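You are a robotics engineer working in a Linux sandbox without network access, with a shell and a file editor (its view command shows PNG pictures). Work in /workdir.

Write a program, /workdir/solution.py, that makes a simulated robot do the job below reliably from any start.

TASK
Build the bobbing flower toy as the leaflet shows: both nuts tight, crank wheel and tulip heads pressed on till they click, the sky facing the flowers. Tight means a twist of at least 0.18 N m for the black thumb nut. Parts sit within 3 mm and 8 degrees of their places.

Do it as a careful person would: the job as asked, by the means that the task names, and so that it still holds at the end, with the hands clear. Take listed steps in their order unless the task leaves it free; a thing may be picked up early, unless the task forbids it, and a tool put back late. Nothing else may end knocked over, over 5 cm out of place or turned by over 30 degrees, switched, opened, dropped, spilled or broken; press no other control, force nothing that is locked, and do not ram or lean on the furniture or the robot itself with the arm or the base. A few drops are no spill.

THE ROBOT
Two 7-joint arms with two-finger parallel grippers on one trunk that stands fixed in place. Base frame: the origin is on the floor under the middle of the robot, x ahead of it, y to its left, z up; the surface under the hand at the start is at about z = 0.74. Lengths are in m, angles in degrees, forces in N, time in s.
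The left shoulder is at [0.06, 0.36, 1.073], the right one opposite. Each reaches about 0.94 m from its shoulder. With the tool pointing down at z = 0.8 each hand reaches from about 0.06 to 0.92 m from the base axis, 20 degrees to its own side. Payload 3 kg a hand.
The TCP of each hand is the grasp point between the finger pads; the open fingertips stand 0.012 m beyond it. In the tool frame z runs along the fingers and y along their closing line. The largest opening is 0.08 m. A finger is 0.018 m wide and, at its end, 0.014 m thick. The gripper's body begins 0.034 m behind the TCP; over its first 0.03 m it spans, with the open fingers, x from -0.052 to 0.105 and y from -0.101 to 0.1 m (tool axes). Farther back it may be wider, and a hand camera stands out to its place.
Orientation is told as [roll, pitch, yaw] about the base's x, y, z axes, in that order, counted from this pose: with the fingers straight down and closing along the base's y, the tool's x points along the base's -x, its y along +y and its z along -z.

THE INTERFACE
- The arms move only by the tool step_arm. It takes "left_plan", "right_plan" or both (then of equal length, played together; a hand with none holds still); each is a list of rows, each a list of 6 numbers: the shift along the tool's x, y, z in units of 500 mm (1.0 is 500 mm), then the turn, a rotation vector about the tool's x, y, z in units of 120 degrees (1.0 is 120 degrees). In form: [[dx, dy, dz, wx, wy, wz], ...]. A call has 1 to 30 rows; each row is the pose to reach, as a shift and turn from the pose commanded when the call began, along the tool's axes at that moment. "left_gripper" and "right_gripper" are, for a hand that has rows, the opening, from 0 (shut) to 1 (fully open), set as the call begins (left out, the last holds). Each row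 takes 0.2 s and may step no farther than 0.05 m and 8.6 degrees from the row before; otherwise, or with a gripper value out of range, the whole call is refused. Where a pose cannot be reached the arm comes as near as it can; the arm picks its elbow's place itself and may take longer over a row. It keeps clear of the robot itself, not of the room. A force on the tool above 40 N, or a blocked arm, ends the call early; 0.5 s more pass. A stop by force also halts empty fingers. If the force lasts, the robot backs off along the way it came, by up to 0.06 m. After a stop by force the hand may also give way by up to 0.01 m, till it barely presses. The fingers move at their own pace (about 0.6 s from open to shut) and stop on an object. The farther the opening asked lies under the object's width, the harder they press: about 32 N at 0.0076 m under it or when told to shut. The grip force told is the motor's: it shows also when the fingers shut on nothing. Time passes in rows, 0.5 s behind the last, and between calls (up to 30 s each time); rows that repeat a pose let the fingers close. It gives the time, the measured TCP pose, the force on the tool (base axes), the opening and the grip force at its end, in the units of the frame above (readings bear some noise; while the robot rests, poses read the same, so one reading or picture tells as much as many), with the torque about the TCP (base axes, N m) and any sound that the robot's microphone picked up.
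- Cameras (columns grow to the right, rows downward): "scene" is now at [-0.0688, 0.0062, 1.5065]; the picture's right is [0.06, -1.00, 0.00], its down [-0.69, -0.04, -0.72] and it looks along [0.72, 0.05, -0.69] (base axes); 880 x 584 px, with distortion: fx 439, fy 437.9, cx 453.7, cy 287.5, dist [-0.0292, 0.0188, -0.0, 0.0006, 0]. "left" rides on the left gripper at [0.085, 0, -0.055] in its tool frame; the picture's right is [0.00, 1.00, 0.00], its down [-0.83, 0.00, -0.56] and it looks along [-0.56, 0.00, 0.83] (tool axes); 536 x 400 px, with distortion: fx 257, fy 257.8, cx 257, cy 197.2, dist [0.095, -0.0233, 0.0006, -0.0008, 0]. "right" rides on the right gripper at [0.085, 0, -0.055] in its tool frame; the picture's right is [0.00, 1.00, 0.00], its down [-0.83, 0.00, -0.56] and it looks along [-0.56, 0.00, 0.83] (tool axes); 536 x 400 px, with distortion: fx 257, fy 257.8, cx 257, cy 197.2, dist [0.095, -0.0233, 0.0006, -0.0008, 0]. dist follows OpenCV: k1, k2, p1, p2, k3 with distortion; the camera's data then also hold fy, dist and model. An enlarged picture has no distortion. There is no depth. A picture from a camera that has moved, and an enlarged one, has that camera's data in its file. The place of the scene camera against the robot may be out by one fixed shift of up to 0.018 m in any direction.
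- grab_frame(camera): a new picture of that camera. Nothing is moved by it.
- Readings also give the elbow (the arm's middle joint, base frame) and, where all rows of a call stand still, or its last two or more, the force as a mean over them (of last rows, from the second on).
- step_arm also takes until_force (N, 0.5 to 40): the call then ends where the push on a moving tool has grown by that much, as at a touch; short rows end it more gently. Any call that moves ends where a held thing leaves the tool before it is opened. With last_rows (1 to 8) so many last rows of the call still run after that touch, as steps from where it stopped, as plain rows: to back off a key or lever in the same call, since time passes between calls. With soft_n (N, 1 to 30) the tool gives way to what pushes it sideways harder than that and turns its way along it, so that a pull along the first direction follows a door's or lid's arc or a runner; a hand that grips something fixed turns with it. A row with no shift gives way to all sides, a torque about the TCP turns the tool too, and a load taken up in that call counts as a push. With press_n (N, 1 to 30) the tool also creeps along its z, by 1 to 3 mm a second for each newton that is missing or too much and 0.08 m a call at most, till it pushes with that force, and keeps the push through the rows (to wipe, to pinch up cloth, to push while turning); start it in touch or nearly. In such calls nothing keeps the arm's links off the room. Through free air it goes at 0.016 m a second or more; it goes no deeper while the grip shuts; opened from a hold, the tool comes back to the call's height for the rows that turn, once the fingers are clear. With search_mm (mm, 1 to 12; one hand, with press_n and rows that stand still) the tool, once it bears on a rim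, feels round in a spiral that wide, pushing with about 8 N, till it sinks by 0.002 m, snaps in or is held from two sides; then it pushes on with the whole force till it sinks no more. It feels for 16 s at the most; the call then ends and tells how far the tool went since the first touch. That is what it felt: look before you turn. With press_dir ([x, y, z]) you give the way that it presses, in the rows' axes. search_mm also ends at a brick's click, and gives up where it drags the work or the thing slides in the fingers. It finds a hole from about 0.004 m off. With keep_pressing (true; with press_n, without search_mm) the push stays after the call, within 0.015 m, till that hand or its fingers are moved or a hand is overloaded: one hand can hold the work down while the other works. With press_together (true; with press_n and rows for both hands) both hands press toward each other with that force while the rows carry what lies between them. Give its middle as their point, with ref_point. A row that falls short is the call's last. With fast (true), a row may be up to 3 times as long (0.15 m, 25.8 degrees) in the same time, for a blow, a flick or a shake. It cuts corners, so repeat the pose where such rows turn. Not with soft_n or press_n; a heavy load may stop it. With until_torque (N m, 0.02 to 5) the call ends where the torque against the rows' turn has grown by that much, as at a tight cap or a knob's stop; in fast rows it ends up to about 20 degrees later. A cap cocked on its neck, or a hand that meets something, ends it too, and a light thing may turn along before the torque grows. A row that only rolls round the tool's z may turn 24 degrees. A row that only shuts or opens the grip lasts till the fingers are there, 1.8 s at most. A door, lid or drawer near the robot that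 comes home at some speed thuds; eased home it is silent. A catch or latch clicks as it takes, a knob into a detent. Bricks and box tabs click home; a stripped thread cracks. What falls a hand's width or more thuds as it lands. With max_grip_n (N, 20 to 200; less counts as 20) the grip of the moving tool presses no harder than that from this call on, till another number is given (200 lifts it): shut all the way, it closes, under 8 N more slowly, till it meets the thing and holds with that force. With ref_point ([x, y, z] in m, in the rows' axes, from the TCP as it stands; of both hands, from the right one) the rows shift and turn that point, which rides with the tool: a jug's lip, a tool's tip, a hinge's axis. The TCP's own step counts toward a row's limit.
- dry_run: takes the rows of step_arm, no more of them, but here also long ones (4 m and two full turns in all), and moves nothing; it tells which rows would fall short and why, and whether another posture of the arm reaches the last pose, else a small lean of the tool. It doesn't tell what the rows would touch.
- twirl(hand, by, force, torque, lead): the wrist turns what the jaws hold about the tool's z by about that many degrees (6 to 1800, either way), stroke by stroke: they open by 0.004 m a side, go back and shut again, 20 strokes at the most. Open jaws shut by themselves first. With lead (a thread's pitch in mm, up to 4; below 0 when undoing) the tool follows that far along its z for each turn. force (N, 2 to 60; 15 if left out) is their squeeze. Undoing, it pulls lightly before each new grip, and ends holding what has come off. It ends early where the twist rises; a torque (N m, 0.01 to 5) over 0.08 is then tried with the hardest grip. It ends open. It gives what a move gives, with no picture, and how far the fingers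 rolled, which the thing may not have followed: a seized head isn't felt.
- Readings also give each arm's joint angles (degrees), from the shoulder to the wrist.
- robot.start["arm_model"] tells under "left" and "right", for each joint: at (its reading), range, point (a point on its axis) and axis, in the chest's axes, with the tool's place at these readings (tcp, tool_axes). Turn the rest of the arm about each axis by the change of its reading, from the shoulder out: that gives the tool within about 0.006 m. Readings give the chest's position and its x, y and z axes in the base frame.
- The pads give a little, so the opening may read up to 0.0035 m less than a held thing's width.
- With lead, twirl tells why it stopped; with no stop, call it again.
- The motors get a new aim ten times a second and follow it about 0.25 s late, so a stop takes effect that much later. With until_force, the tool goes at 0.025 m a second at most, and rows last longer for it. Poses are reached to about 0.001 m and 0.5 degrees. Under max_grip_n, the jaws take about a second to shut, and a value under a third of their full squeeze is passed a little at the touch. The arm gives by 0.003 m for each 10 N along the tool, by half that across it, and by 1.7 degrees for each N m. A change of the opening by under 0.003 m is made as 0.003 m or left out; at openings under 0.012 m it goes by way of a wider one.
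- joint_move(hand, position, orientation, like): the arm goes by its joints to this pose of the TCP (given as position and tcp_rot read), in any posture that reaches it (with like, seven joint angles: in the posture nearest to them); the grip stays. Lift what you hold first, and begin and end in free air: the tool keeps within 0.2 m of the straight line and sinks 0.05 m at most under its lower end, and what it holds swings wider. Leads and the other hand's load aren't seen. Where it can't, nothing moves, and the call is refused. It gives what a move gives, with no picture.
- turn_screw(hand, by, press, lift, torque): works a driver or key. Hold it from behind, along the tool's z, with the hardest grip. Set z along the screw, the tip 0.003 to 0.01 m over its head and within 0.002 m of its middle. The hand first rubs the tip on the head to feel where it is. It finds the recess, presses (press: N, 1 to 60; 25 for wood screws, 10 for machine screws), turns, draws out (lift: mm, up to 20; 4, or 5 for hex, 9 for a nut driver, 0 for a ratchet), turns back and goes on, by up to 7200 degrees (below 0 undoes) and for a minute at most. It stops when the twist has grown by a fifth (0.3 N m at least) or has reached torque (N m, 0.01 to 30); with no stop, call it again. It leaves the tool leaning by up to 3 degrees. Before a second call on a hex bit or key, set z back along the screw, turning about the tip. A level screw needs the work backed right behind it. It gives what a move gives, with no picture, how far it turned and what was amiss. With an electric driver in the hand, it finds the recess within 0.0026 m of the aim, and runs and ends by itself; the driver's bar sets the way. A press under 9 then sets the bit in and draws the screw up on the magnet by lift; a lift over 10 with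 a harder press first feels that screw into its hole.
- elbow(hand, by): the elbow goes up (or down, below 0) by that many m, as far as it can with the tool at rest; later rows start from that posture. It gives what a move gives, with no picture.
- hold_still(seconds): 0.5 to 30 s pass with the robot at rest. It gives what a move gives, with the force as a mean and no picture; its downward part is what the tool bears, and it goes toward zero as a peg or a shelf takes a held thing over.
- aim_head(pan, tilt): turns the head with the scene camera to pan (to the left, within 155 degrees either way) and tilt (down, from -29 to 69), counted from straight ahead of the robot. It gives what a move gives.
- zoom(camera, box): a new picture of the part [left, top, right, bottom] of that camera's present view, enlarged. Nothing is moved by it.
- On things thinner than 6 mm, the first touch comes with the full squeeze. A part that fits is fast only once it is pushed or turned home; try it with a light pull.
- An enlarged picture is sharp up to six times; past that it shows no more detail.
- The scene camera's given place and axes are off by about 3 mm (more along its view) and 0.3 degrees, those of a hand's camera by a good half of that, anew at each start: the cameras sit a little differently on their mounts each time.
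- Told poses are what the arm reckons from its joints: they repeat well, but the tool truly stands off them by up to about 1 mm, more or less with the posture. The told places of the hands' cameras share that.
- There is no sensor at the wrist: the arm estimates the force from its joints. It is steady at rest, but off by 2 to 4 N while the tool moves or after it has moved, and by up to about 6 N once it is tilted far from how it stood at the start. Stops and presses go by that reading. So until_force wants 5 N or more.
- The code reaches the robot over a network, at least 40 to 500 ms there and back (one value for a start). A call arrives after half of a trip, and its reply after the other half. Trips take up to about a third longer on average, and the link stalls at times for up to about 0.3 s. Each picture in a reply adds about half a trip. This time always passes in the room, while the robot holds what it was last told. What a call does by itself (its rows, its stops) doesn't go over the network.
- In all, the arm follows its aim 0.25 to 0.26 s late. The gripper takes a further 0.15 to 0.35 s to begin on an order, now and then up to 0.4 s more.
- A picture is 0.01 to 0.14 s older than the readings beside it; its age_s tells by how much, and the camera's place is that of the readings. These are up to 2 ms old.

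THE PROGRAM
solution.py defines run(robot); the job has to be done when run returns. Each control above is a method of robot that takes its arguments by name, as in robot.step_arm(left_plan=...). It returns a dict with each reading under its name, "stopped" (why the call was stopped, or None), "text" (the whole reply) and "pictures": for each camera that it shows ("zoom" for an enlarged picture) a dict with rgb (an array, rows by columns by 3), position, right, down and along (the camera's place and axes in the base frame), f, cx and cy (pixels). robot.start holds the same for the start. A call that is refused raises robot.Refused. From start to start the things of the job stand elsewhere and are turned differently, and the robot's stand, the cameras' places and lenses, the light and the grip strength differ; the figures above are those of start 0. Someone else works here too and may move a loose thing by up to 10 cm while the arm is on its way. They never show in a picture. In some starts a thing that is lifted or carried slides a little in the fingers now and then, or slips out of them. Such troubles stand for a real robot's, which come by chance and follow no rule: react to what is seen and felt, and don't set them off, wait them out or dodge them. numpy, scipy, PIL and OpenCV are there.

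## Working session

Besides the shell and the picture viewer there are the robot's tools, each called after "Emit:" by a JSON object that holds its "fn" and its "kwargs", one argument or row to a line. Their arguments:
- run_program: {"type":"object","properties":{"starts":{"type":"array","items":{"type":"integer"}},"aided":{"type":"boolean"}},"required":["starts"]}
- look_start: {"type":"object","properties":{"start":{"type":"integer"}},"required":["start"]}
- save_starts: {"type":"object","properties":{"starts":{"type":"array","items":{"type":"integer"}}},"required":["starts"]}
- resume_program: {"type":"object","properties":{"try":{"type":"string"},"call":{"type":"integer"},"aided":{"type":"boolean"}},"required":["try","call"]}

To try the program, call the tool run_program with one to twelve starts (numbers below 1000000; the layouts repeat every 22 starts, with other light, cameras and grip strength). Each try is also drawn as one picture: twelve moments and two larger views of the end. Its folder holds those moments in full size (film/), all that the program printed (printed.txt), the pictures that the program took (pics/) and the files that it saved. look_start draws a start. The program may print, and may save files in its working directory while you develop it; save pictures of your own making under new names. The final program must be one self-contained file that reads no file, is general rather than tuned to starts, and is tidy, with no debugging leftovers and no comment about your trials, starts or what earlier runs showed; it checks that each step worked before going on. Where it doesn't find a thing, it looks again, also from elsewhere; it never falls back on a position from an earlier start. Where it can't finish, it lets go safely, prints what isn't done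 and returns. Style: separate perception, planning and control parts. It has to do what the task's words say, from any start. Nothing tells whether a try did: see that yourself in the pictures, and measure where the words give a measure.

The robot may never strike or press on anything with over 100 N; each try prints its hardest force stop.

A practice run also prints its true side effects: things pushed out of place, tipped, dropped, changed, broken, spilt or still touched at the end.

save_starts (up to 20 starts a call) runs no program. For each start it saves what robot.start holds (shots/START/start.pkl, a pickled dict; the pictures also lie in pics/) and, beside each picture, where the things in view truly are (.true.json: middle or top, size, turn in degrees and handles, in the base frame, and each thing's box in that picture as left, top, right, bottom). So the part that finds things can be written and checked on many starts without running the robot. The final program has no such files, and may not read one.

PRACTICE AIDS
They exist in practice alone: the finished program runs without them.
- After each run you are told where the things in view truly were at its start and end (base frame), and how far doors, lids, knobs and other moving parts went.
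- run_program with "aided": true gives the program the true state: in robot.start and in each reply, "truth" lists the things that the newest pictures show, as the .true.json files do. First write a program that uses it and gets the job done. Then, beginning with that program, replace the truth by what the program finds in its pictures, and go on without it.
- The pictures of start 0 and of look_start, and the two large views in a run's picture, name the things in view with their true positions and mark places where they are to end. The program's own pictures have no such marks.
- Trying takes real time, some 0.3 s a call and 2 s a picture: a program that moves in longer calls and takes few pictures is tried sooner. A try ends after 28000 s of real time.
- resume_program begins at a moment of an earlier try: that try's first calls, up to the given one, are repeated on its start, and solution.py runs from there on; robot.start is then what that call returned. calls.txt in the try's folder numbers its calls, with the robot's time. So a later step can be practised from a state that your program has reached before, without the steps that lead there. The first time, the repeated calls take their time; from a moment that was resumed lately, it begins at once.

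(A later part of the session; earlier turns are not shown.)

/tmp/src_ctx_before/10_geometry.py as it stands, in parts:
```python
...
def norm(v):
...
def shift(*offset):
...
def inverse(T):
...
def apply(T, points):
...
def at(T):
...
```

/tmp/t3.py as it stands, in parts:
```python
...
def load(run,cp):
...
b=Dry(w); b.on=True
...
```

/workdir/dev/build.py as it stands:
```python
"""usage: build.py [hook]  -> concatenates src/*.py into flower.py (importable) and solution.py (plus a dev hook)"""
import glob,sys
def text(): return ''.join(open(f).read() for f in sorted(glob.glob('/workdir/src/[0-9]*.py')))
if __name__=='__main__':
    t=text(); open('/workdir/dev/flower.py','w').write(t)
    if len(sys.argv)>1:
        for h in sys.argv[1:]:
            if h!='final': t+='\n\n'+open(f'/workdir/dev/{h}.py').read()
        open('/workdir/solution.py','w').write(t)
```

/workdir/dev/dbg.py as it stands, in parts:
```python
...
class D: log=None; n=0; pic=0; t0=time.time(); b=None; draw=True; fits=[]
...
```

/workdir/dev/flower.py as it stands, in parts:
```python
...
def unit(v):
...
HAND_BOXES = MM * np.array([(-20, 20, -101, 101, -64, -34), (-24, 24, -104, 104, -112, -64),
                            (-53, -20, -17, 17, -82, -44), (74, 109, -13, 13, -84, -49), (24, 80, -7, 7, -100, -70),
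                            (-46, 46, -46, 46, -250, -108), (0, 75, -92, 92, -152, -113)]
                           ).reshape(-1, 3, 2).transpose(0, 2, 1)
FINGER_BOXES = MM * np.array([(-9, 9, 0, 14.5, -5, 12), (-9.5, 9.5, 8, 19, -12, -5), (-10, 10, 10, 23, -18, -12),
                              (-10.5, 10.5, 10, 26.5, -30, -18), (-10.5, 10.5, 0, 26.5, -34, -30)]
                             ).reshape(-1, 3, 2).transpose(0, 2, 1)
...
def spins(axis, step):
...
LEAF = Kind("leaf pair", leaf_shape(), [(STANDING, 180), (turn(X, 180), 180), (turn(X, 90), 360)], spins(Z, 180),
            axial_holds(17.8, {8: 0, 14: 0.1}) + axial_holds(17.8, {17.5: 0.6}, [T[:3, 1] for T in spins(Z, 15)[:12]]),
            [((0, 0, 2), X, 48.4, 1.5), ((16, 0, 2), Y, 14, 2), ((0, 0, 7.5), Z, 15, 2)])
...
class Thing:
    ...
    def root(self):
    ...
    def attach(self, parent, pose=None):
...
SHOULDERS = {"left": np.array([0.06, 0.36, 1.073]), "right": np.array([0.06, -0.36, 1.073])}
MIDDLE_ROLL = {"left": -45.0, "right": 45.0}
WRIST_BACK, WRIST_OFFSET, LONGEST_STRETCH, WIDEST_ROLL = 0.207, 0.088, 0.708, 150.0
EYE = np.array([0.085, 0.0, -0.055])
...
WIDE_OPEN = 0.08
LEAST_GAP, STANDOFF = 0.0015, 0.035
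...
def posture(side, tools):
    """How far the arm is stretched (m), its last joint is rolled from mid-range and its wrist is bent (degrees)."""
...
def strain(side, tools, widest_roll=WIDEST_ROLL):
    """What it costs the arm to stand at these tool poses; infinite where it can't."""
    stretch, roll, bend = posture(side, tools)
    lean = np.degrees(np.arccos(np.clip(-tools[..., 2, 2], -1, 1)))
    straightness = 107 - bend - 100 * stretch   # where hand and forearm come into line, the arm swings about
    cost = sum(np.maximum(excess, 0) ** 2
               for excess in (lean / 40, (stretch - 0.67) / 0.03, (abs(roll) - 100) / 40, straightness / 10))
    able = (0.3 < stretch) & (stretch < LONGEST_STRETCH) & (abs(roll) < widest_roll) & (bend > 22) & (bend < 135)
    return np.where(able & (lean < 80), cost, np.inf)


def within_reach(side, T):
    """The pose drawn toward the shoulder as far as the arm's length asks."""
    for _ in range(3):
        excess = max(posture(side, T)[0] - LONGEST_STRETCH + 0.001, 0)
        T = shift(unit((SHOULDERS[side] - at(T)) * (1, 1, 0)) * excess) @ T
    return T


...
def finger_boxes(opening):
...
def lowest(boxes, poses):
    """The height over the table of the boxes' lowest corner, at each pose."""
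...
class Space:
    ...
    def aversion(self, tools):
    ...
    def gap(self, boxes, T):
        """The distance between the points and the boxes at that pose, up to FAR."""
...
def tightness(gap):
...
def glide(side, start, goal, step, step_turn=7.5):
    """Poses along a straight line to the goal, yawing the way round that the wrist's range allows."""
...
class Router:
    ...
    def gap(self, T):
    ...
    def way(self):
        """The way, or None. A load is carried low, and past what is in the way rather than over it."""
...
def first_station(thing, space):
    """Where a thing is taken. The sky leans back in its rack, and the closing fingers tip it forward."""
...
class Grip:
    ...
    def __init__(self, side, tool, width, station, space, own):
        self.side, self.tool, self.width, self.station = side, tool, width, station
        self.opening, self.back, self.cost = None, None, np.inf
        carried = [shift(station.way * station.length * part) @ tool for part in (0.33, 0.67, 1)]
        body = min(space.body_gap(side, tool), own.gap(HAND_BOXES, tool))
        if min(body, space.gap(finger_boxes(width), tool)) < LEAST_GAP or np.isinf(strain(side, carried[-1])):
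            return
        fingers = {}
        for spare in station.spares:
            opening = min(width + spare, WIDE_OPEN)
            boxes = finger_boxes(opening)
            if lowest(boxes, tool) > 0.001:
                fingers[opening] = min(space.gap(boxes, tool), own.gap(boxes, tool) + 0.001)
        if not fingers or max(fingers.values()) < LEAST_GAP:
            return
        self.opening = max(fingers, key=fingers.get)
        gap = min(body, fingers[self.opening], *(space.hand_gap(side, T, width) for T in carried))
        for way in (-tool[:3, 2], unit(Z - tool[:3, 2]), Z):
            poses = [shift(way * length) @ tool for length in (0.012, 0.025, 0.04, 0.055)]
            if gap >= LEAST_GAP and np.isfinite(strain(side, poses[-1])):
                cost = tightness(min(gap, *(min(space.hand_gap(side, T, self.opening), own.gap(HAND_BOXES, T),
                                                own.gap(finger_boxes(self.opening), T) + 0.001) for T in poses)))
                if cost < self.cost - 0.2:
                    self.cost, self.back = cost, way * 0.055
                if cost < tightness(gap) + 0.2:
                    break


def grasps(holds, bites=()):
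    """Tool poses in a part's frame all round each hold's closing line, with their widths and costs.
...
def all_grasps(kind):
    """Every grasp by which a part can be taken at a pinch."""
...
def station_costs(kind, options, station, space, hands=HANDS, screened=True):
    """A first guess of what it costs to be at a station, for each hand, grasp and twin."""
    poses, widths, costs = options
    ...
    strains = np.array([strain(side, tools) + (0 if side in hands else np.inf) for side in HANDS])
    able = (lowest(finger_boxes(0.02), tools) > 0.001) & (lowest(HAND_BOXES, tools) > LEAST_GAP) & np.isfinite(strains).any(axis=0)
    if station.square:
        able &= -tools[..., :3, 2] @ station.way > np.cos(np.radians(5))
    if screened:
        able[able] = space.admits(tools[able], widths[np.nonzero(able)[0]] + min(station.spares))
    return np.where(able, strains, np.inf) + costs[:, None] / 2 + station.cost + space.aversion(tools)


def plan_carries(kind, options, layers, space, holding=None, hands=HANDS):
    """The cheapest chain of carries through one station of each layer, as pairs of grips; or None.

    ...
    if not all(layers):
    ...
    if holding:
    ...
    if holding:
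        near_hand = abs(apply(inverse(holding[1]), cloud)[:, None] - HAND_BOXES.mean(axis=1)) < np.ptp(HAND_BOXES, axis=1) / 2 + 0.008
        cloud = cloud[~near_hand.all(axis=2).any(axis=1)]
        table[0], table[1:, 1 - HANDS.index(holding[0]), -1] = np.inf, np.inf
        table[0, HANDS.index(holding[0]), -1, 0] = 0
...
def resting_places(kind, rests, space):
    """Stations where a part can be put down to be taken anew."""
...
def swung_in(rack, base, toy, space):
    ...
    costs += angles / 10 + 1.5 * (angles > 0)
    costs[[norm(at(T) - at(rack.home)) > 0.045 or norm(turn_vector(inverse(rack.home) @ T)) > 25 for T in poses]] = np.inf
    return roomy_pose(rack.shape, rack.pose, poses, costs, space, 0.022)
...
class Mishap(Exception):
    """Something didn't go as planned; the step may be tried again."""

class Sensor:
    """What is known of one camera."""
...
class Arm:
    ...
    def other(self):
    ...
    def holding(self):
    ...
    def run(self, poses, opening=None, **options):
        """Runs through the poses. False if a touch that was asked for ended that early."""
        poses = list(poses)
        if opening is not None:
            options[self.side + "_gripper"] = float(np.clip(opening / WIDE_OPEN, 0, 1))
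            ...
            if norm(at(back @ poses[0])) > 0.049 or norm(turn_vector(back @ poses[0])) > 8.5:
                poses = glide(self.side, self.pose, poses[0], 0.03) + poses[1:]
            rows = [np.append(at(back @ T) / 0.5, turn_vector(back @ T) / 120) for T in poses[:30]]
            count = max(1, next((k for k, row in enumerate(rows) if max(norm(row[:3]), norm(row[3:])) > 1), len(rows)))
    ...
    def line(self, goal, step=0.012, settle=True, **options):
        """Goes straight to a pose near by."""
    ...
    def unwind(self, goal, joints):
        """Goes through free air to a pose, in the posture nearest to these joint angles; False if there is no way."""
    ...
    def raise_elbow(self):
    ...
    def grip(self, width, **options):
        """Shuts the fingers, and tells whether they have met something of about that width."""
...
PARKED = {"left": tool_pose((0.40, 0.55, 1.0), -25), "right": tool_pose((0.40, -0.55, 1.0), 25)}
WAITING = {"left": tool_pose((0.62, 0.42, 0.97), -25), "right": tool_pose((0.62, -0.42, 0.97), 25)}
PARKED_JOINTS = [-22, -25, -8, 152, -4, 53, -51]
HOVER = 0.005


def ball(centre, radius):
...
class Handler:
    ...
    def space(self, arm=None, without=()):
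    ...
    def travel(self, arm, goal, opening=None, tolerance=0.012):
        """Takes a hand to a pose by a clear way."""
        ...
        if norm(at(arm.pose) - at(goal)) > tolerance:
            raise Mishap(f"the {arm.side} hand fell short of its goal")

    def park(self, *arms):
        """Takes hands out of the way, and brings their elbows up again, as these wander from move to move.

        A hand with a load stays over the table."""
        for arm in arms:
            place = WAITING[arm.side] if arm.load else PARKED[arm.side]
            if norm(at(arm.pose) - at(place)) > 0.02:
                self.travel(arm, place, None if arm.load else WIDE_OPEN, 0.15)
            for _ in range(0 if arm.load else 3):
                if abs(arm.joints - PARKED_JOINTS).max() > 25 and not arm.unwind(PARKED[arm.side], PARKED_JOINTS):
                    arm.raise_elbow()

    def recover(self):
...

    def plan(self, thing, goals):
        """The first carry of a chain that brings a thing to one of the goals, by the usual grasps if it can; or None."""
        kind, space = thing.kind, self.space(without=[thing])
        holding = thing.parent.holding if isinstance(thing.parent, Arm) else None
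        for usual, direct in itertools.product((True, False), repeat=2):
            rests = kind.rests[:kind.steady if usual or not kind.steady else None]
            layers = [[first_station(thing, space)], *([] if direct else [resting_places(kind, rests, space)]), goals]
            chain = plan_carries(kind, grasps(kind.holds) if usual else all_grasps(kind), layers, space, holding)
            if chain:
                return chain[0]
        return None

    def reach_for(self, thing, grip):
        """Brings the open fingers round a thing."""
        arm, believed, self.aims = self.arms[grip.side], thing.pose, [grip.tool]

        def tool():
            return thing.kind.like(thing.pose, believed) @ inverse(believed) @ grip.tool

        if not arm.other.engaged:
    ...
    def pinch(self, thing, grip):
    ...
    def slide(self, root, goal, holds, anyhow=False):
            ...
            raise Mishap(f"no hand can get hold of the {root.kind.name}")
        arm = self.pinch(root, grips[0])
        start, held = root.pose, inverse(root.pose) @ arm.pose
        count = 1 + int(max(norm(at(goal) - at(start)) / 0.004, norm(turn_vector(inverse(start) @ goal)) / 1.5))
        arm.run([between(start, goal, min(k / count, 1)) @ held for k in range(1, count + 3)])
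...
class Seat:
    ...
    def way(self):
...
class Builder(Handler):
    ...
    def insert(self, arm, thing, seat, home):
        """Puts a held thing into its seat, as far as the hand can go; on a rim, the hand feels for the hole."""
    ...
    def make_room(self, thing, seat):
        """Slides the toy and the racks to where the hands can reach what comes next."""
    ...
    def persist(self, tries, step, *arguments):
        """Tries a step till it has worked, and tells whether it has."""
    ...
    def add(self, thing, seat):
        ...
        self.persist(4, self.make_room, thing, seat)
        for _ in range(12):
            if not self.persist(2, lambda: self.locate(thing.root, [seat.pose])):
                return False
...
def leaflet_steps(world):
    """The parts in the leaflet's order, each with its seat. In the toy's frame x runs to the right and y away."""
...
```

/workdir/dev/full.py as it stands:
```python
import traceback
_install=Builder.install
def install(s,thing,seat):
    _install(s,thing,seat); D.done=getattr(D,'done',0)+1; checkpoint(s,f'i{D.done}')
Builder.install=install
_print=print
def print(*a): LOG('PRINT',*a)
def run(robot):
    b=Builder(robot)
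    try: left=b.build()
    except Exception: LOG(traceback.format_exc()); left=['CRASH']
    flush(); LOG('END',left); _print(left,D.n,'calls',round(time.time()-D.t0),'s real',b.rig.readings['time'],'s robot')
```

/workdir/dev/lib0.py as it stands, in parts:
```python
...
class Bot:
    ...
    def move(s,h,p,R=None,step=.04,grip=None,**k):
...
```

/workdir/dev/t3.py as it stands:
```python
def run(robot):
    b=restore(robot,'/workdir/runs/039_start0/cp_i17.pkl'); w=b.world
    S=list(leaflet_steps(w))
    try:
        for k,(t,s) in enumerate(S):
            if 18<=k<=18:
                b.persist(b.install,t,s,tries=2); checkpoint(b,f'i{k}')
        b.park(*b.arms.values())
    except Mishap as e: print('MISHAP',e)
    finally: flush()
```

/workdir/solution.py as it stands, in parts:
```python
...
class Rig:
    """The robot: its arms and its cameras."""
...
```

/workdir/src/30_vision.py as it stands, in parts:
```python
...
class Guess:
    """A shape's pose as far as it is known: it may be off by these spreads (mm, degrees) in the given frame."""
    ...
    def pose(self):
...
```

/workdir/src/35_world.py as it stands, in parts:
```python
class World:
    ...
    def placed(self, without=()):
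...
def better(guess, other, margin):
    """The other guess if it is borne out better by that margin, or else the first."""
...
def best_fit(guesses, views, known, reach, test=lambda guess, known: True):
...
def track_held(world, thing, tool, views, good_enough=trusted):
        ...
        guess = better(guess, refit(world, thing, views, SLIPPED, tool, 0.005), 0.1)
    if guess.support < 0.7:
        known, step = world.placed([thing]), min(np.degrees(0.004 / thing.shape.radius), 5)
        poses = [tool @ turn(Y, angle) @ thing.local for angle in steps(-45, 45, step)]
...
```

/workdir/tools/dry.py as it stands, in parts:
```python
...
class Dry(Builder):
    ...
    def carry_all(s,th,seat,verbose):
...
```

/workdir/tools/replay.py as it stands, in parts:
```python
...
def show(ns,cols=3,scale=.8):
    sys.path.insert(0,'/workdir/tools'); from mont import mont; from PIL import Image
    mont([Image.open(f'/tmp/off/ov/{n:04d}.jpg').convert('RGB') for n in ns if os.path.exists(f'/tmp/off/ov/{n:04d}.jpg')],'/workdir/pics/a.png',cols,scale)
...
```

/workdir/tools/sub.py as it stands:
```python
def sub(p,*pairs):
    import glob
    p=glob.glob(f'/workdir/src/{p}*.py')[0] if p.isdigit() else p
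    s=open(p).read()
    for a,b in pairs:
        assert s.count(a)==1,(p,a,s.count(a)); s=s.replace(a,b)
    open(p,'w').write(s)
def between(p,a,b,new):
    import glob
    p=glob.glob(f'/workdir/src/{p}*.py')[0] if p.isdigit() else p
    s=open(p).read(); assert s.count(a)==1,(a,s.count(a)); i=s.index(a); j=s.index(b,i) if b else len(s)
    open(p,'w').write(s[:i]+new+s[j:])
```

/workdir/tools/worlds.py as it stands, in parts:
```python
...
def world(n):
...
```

```bash
cd /workdir; cp -r src /tmp/src_051; sed -n 1,22p src/35_world.py; sed -n 300,322p src/30_vision.py; cat > /tmp/e1.py <<'EOF'
import sys; sys.path.insert(0,'/workdir/tools')
from sub import *
sub('60',('''class Sensor:''','''class Hindrance(Mishap):
    """An arm can't go on, as the robot is in its own way."""


class Sensor:'''),
('''        poses = list(poses)
        if opening is not None:''','''        poses, detours = list(poses), 0
        if opening is not None:'''),
('''                poses = glide(self.side, self.pose, poses[0], 0.03) + poses[1:]
''','''                poses, detours = glide(self.side, self.pose, poses[0], 0.03) + poses[1:], detours + 1
            if detours > 3:
                raise Hindrance(f"the {self.side} hand doesn't get on")
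'''))
sub('70',('''            raise Mishap(f"the {arm.side} hand fell short of its goal")

    def park(self, *arms):
        """Takes hands out of the way, and brings their elbows up again, as these wander from move to move.

        A hand with a load stays over the table."""
        for arm in arms:
            place = WAITING[arm.side] if arm.load else PARKED[arm.side]
            if norm(at(arm.pose) - at(place)) > 0.02:
                self.travel(arm, place, None if arm.load else WIDE_OPEN, 0.15)
            for _ in range(0 if arm.load else 3):
                if abs(arm.joints - PARKED_JOINTS).max() > 25 and not arm.unwind(PARKED[arm.side], PARKED_JOINTS):
                    arm.raise_elbow()
''','''            raise Hindrance(f"the {arm.side} hand fell short of its goal")

    def retire(self, arm):
        """Takes a hand out of the way, and brings its elbow up again, as that wanders from move to move.

        A hand with a load stays over the table."""
        place = WAITING[arm.side] if arm.load else PARKED[arm.side]
        if norm(at(arm.pose) - at(place)) > 0.02:
            self.travel(arm, place, None if arm.load else WIDE_OPEN, 0.15)
        for _ in range(0 if arm.load else 3):
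            if abs(arm.joints - PARKED_JOINTS).max() > 25 and not arm.unwind(PARKED[arm.side], PARKED_JOINTS):
                arm.raise_elbow()

    def park(self, *arms):
        """Retires hands. Where the arms hinder each other, the upper hand rises, and the other goes first if it can."""
        for arm in arms:
            try:
                self.retire(arm)
            except Hindrance:
                upper = max(self.arms.values(), key=lambda each: each.pose[2, 3])
                if not upper.engaged and upper.pose[2, 3] < 1.2:
                    upper.line(within_reach(upper.side, shift(0, 0, 0.1) @ upper.pose), 0.02)
                if not arm.other.engaged:
                    with contextlib.suppress(Hindrance):
                        self.retire(arm.other)
                self.retire(arm)
'''),
('''        arm = self.pinch(root, grips[0])
        start, held = root.pose, inverse(root.pose) @ arm.pose
''','''        motion = inverse(root.pose) @ goal
        arm = self.pinch(root, grips[0])
        start, goal, held = root.pose, root.pose @ motion, inverse(root.pose) @ arm.pose
'''),
('''        for _ in range(12):
            if not self.persist(2, lambda''','''        for _ in range(12):
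            if self.rig.readings["time"] > PATIENCE or not self.persist(2, lambda'''),
('''HOVER = 0.005
''','''HOVER = 0.005
PATIENCE = 4800.0   # after so many seconds no further attempt is begun
'''))
sub('50',('''WRIST_BACK, WRIST_OFFSET, LONGEST_STRETCH, WIDEST_ROLL = 0.207, 0.088, 0.708, 150.0''',
'''WRIST_BACK, WRIST_OFFSET, WIDEST_ROLL = 0.207, 0.088, 150.0
LONG_STRETCH, LONGEST_STRETCH = 0.707, 0.713'''),
('''    cost = sum(np.maximum(excess, 0) ** 2
               for excess in (lean / 40, (stretch - 0.67) / 0.03, (abs(roll) - 100) / 40, straightness / 10))''',
'''    cost = sum(np.maximum(excess, 0) ** 2 for excess in (
        lean / 40, (stretch - 0.67) / 0.03, (stretch - LONG_STRETCH) / 0.0015, (abs(roll) - 100) / 40, straightness / 10))'''),
('''        excess = max(posture(side, T)[0] - LONGEST_STRETCH + 0.001, 0)''','''        excess = max(posture(side, T)[0] - LONG_STRETCH, 0)'''),
('''        if min(body, space.gap(finger_boxes(width), tool)) < LEAST_GAP or np.isinf(strain(side, carried[-1])):
            return
''','''        if min(body, space.gap(finger_boxes(width), tool)) < LEAST_GAP or np.isinf(strain(side, carried[-1])):
            return

        def overreach(T):
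            return max(posture(side, T)[0] - LONG_STRETCH, 0) / 0.002

'''),
('''                                                own.gap(finger_boxes(self.opening), T) + 0.001) for T in poses)))
                if cost < self.cost - 0.2:
                    self.cost, self.back = cost, way * 0.055
                if cost < tightness(gap) + 0.2:
                    break
''','''                                                own.gap(finger_boxes(self.opening), T) + 0.001) for T in poses)))
                cost += overreach(poses[-1])
                if cost < self.cost - 0.2:
                    self.cost, self.back = cost, way * 0.055
                if cost < tightness(gap) + 0.2:
                    break
        self.cost += overreach(carried[-1])
'''),
('''    able = (lowest(finger_boxes(0.02), tools) > 0.001) & (lowest(HAND_BOXES, tools) > LEAST_GAP) & np.isfinite(strains).any(axis=0)
''','''    tips = lowest(finger_boxes(0.02), tools)
    able = (tips > 0.001) & (lowest(HAND_BOXES, tools) > LEAST_GAP) & np.isfinite(strains).any(axis=0)
'''),
('''+ costs[:, None] / 2 + station.cost + space.aversion(tools)''','''+ costs[:, None] / 2 + 0.5 * (tips < 0.0018) + station.cost + space.aversion(tools)'''),
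('''        near_hand = abs(apply(inverse(holding[1]), cloud)[:, None] - HAND_BOXES.mean(axis=1)) < np.ptp(HAND_BOXES, axis=1) / 2 + 0.008
        cloud = cloud[~near_hand.all(axis=2).any(axis=1)]
''','''        cloud = cloud[~in_hands_way(apply(inverse(holding[1]), cloud))]
'''),
('''def plan_carries(''','''def in_hands_way(points):
    """Which of these points in the tool's frame lie close to the hand, or where its fingers pass as they open."""
    swept = FINGER_BOXES + np.array([[(0, -0.1, 0), (0, 0.1, 0)]])
    boxes, margins = np.vstack([HAND_BOXES, swept]), np.array([0.008] * len(HAND_BOXES) + [0.002] * len(swept))
    return (abs(points[:, None] - boxes.mean(axis=1)) < np.ptp(boxes, axis=1) / 2 + margins[:, None]).all(axis=2).any(axis=1)


def plan_carries('''),
('''> 0.045 or norm(turn_vector''','''> 0.046 or norm(turn_vector'''))
sub('35',('''    if guess.support < 0.7:
        known, step''','''    if guess.support < 0.7 and thing.kind is LEAF:
        rolled = [Guess(thing.shape, thing.pose @ T, thing.pose, (1.5, 1.5, 2, 2, 2, 15)) for T in spins(Z, 20)[:9]]
        guess = better(guess, best_fit(rolled, views, world.placed([thing]), 0.004), 0.1)
    if guess.support < 0.7:
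        known, step'''))
EOF
python /tmp/e1.py; head -22 src/10_geometry.py; cat tools/replay.py | head -40
```

```text
class World:
    """Where everything is believed to be."""

    def __init__(self):
        self.base, self.leaflet = Thing(BASE), Thing(LEAFLET)
        self.racks = [Thing(kind) for kind, _ in RACKS]
        racked = [Thing(kind, T, rack) for rack, (_, contents) in zip(self.racks, RACKS) for kind, T in contents]
        self.things = [self.base, self.leaflet, *self.racks, *racked, *[Thing(kind) for kind in LOOSE]]

    def of_kind(self, kind):
        return [thing for thing in self.things if thing.kind is kind]

    def placed(self, without=()):
        return [(thing.shape, thing.pose) for thing in self.things if thing.known and thing not in without]

    def clouds(self, without=()):
        return [apply(T, shape.cloud) for shape, T in self.placed(without)]

    def group(self, root, without=()):
        """A thing with all that rides on it."""


def patches(views, paint, points, known, size):
    """The middles of patches of a paint, about that large, that two of the views show at the same of these points."""
    votes = []
    for view in views:
        pixels, depth = view.project(points)
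        column, row = np.clip(pixels, 0, view.size - 1).astype(int).T
        votes.append(paint_map(view, paint, known, 0.003 * view.focal / np.median(depth))[row, column] * view.shows(pixels))
    votes = np.sort(votes, axis=0)
    votes = np.sqrt(votes[-1] * votes[-2]) + 0.5 * votes[:-2].sum(axis=0)
    while votes.max() > 0.2:
        near = np.linalg.norm(points - points[votes.argmax()], axis=1) < size
        yield np.average(points, axis=0, weights=votes * near * (votes > 0.5 * votes.max()))
        votes[near] = 0


def scan(view, shape, poses, offsets, blur, known=(), keep=4):
    """The likeliest distinct placements among the poses shifted by the offsets; known things are blanked out."""
    spread = blur * view.focal / np.median(view.project(apply(poses[0], shape.middle) + offsets)[1])
    maps = np.zeros((PLAIN + 1, *view.rgb.shape[:2]), np.float32)
    for paint in np.unique(shape.paint):
        maps[paint] = paint_map(view, paint, known, 0.5 * spread)
"""Builds the bobbing flower toy as its leaflet shows.

The file has six parts: geometry, the shapes of the things, perception, planning, control and the job.
Poses are 4 x 4 matrices in the robot's base frame, in metres; shapes are written in millimetres.
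"""
import copy
import functools
import itertools

import cv2
import numpy as np
from scipy.spatial import cKDTree
from scipy.spatial.transform import Rotation

# ======================================================================================================
# Geometry
# ======================================================================================================

MM = 0.001
X, Y, Z = np.eye(3)
TABLE = 0.74

"offline replay of recorded perception steps"
import sys,glob,json,os
os.makedirs('/tmp/off',exist_ok=True); os.chdir('/tmp/off')
exec(open('/workdir/dev/flower.py').read()+open('/workdir/dev/dbg.py').read())
D.record=False; VERB=[True]
def LOG(*a):
    if VERB[0]: print(*a)
def rundir(run): return sorted(glob.glob(f'/workdir/runs/*{run}*'))[-1]
def records(run):
    out=[]
    with open(rundir(run)+'/rec.pkl','rb') as fh:
        while True:
            try: out.append(pickle.load(fh))
            except EOFError: return out
class Fake:
    start=None
    class Refused(Exception): pass
    def __init__(s,run,pic): s.files=sorted(glob.glob(rundir(run)+'/pics/*_zoom.png'),key=lambda f:int(os.path.basename(f).split('_')[0])); s.k=pic+int(os.environ.get('OFF',0))
    def zoom(s,camera,box):
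        f=s.files[s.k]; s.k+=1; d=json.load(open(f[:-3]+'json')); d['rgb']=cv2.imread(f)[...,::-1].copy()
        return dict(pictures=dict(zoom=d),text='')
def setup(run,r):
    b=restore(Fake(run,r['pic']),r['state'])
    def dec(k,x):
        if k=='seat': s=Seat.__new__(Seat); vars(s).update(x); s.host=b.world.things[x['host']]; return s
        return b.world.things[x] if k=='thing' else b.arms[x] if k=='arm' else x
    return b,[dec(*x) for x in r['args']]
def replay(run,r):
    b,a=setup(run,r)
    try: res=getattr(b,r['name'])(*a); err=None
    except Mishap as e: err=str(e)
    flush(); D.fits=[]
    return b,a,err
def show(ns,cols=3,scale=.8):
    sys.path.insert(0,'/workdir/tools'); from mont import mont; from PIL import Image
    mont([Image.open(f'/tmp/off/ov/{n:04d}.jpg').convert('RGB') for n in ns if os.path.exists(f'/tmp/off/ov/{n:04d}.jpg')],'/workdir/pics/a.png',cols,scale)
if __name__=='__main__':
    run=sys.argv[1]; R=records(run); lo,hi=int(sys.argv[2]),int(sys.argv[3]); os.system('rm -f /tmp/off/ov/*')
    for r in R:
        if lo<=r['n']<=hi: print('##',r['n'],r['name']); print('   =>',replay(run,r)[2])
```

```bash
cd /workdir; cat > /tmp/e2.py <<'EOF'
import sys; sys.path.insert(0,'/workdir/tools')
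from sub import *
sub('10',('import copy\n','import contextlib\nimport copy\n'))
sub('50',('''            return

        def overreach(T):
            return max(posture(side, T)[0] - LONG_STRETCH, 0) / 0.002

''','''            return
'''),
('''                cost += overreach(poses[-1])
''','''                cost += overreach(side, poses[-1]) / 0.002
'''),
('''        self.cost += overreach(carried[-1])
''','''        self.cost += overreach(side, carried[-1]) / 0.002
'''),
('''def within_reach(side, T):
    """The pose drawn toward the shoulder as far as the arm's length asks."""
    for _ in range(3):
        excess = max(posture(side, T)[0] - LONG_STRETCH, 0)
        T = shift(unit((SHOULDERS[side] - at(T)) * (1, 1, 0)) * excess) @ T
''','''def overreach(side, tools):
    """By how much the arm is stretched into the last few millimetres of its length, where it feels forces badly."""
    return np.maximum(posture(side, tools)[0] - LONG_STRETCH, 0)


def within_reach(side, T):
    """The pose drawn toward the shoulder as far as the arm's length asks."""
    for _ in range(3):
        T = shift(unit((SHOULDERS[side] - at(T)) * (1, 1, 0)) * overreach(side, T)) @ T
'''))
between('70','    def plan(self, thing, goals):','    def reach_for(','''    def plan(self, thing, goals):
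        """The first carry of a chain that brings a thing to one of the goals, or None.

        If it can, it takes the usual grasps; and it puts the thing down on the way rather than stretch an arm to the utmost."""
        kind, space = thing.kind, self.space(without=[thing])
        holding = thing.parent.holding if isinstance(thing.parent, Arm) else None
        for usual in (True, False):
            rests, last_resort = kind.rests[:kind.steady if usual or not kind.steady else None], None
            for direct in (True, False):
                layers = [[first_station(thing, space)], *([] if direct else [resting_places(kind, rests, space)]), goals]
                chain = plan_carries(kind, grasps(kind.holds) if usual else all_grasps(kind), layers, space, holding)
                if chain and all(overreach(grip.side, grip.tool) < 0.001 for grips in chain for grip in grips if grip):
                    return chain[0]
                last_resort = last_resort or chain
            if last_resort:
                return last_resort[0]
        return None

''')
EOF
python /tmp/e2.py; python dev/build.py; export OMP_NUM_THREADS=1
cat > /tmp/t4.py <<'EOF'
exec(open('/tmp/t3.py').read().split("for cp in")[0])
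for run,cp,ks in (('051_start305','i18',(18,)),('051_start305','i17',(17,18))):
    w=load(run,cp); homes=[r.home for r in w.racks]; b=Dry(w); b.on=True
    for r,h in zip(w.racks,homes): r.home=h
    S=list(leaflet_steps(w))
    for k in ks:
        th,seat=S[k]; b.stuck=False; t=time.time()
        try: b.make_room(th,seat)
        except Mishap as e: print(e)
        m,T=b.carry_all(th,seat,True); b.out.append(th.kind.name+':'+m+f' {time.time()-t:.0f}s'); th.attach(seat.host,T)
    print(' '.join(b.out),flush=True)
EOF
(python /tmp/t4.py; python tools/dry.py "[19,10]") > /tmp/o1.txt 2>&1 &
python tools/replay.py 051_start306 385 391 2>&1 | grep -v "fit .* s0\.[0-5]" | cut -c1-170 | head -40; python tools/dry.py "[14,20]"; wait; cat /tmp/o1.txt
```

```text
## 385 sight_load
    fit [386] leaf pair s0.65 n51 d[ 1.3 -3.3  3.5  2.3  1.3 14.9] {}
    fit [386] leaf pair s0.64 n44 d[ 1.3 -3.3  3.4  1.9  1.5 -4.3] {}
    fit [386] leaf pair s0.65 n49 d[  1.3  -3.2   3.2   2.    1.8 -19.8] {}
    fit [386] leaf pair s0.99 n85 d[ 1.5 -3.2  2.7  1.7  0.4 11.2] {}
    fit [386] leaf pair s0.99 n86 d[ 1.5 -3.2  2.6  1.6  0.7 -8.8] {}
   => None
## 389 measure
measure left leaf pair
    fit [390, 391] leaf pair s0.94 n152 d[ 1.4 -3.2  2.8  1.9  0.7 11.5] {'right': [-0.4, 0.2, 1.7]}
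    fit [390, 391] leaf pair s0.94 n151 d[ 1.3 -3.2  2.8  1.7  1.  -8.5] {'right': [-0.4, 0.2, 1.7]}
    fit [390, 391] long stem s0.85 n165 d[-0.3  0.   2.   2.  -0.3  0. ] {'right': [-0.1, -0.2, -0.5]}
    fit [390, 391] long stem s0.91 n197 d[-0.4  0.1  1.6  2.  -0.4 -0. ] {'right': [-0.0, -0.2, -0.4]}
    fit [390, 391] leaf pair s0.94 n150 d[ 0.1  0.  -0.   0.  -0.  -0.1] | long stem s0.90 n195 d[ 0.   0.3  0.6  0.  -0.  -0. ] {}
   => None
14: wal:L <bas -10,-48,2L> wal:L cam:R dec:L <cra -40,0,-9L> <bas -55,30,6R> 0.602/0.667 nut:RL nut:R cra:LR sho:R med:R lon:R lea:R lea:R lea:R pur:R red:R yel:R <bas 0,50,3R> toa:R <sky -32,1,16L> <bas 0,-70,0R> fen:L(4) sky:L[-25 0.673 0.668]
20: wal:L <bas -25,-19,-8L> wal:L cam:R dec:L <cra -40,-0,-15L> <bas -55,0,-3L> 0.624/0.681 nut:L <bas 5,-20,-6L> nut:R cra:LR sho:R med:R lon:R lea:R(5) lea:L lea:R NOWAY pur:R red:R yel:R <bas 0,60,6R> toa:R <sky -46,-1,24L> <bas -5,-120,-9R> fen:L(4) <bas 0,120,12R> sky:L[-25 0.692 0.674]
sky 6>-69 0.4 0.703 5>-91 2.5 0.704 [48.0, 0.0, 181.0]
<bas -5,90,0R>  sky:L(3)[48 0.703 0.704] 9s
fence 45>31 1.1 0.579 45>33 2.6 0.666 [66.0, -9.0, 42.0]
sky 3>-48 0.6 0.703 2>-87 1.8 0.679 [-37.0, 0.0, 187.0]
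<sky -44,11,24L> <bas 0,-40,0R>  fence:L(4) 5s <bas -5,90,0R>  sky:L[-37 0.703 0.679] 5s
19: wal:L <bas -17,-5,-5L> wal:L cam:L dec:L <cra -40,-0,-15L> <bas -60,0,0L> 0.601/0.668 nut:L nut:R cra:LR sho:R med:R lon:R lea:R lea:R lea:R NOWAY pur:R red:R yel:R <bas 5,-20,0R> toa:R <sky -44,11,24L> <bas 0,-20,0R> fen:L(4) <bas 0,60,3R> sky:Lv5[-37 0.700 0.676]
10: wal:L <bas -6,-24,-5L> wal:L cam:R dec:R <cra -40,0,-9L> <bas -50,30,3R> 0.602/0.667 nut:L nut:R cra:LR sho:R med:R lon:R lea:R lea:R lea:R pur:R red:R yel:R <bas 0,-10,6R> toa:R <sky -45,-10,24L> <bas 0,-140,-15R> fen:L(4) <bas -5,50,9R> sky:L[-83 0.677 0.678]
```

```bash
cd /workdir; cat >> dev/full.py <<'EOF'
_call0=Rig.call
def _guarded(s,tool,**a):
    if time.time()-D.t0>2700 or D.n>2500: raise RuntimeError('dev time guard')
    return _call0(s,tool,**a)
Rig.call=_guarded
EOF
python dev/build.py dbg full; grep -n "D.t0\s*=\|t0=" dev/dbg.py | head -3; python -c "
import ast;ast.parse(open('solution.py').read())"
```

```text
4:class D: log=None; n=0; pic=0; t0=time.time(); b=None; draw=True; fits=[]
```

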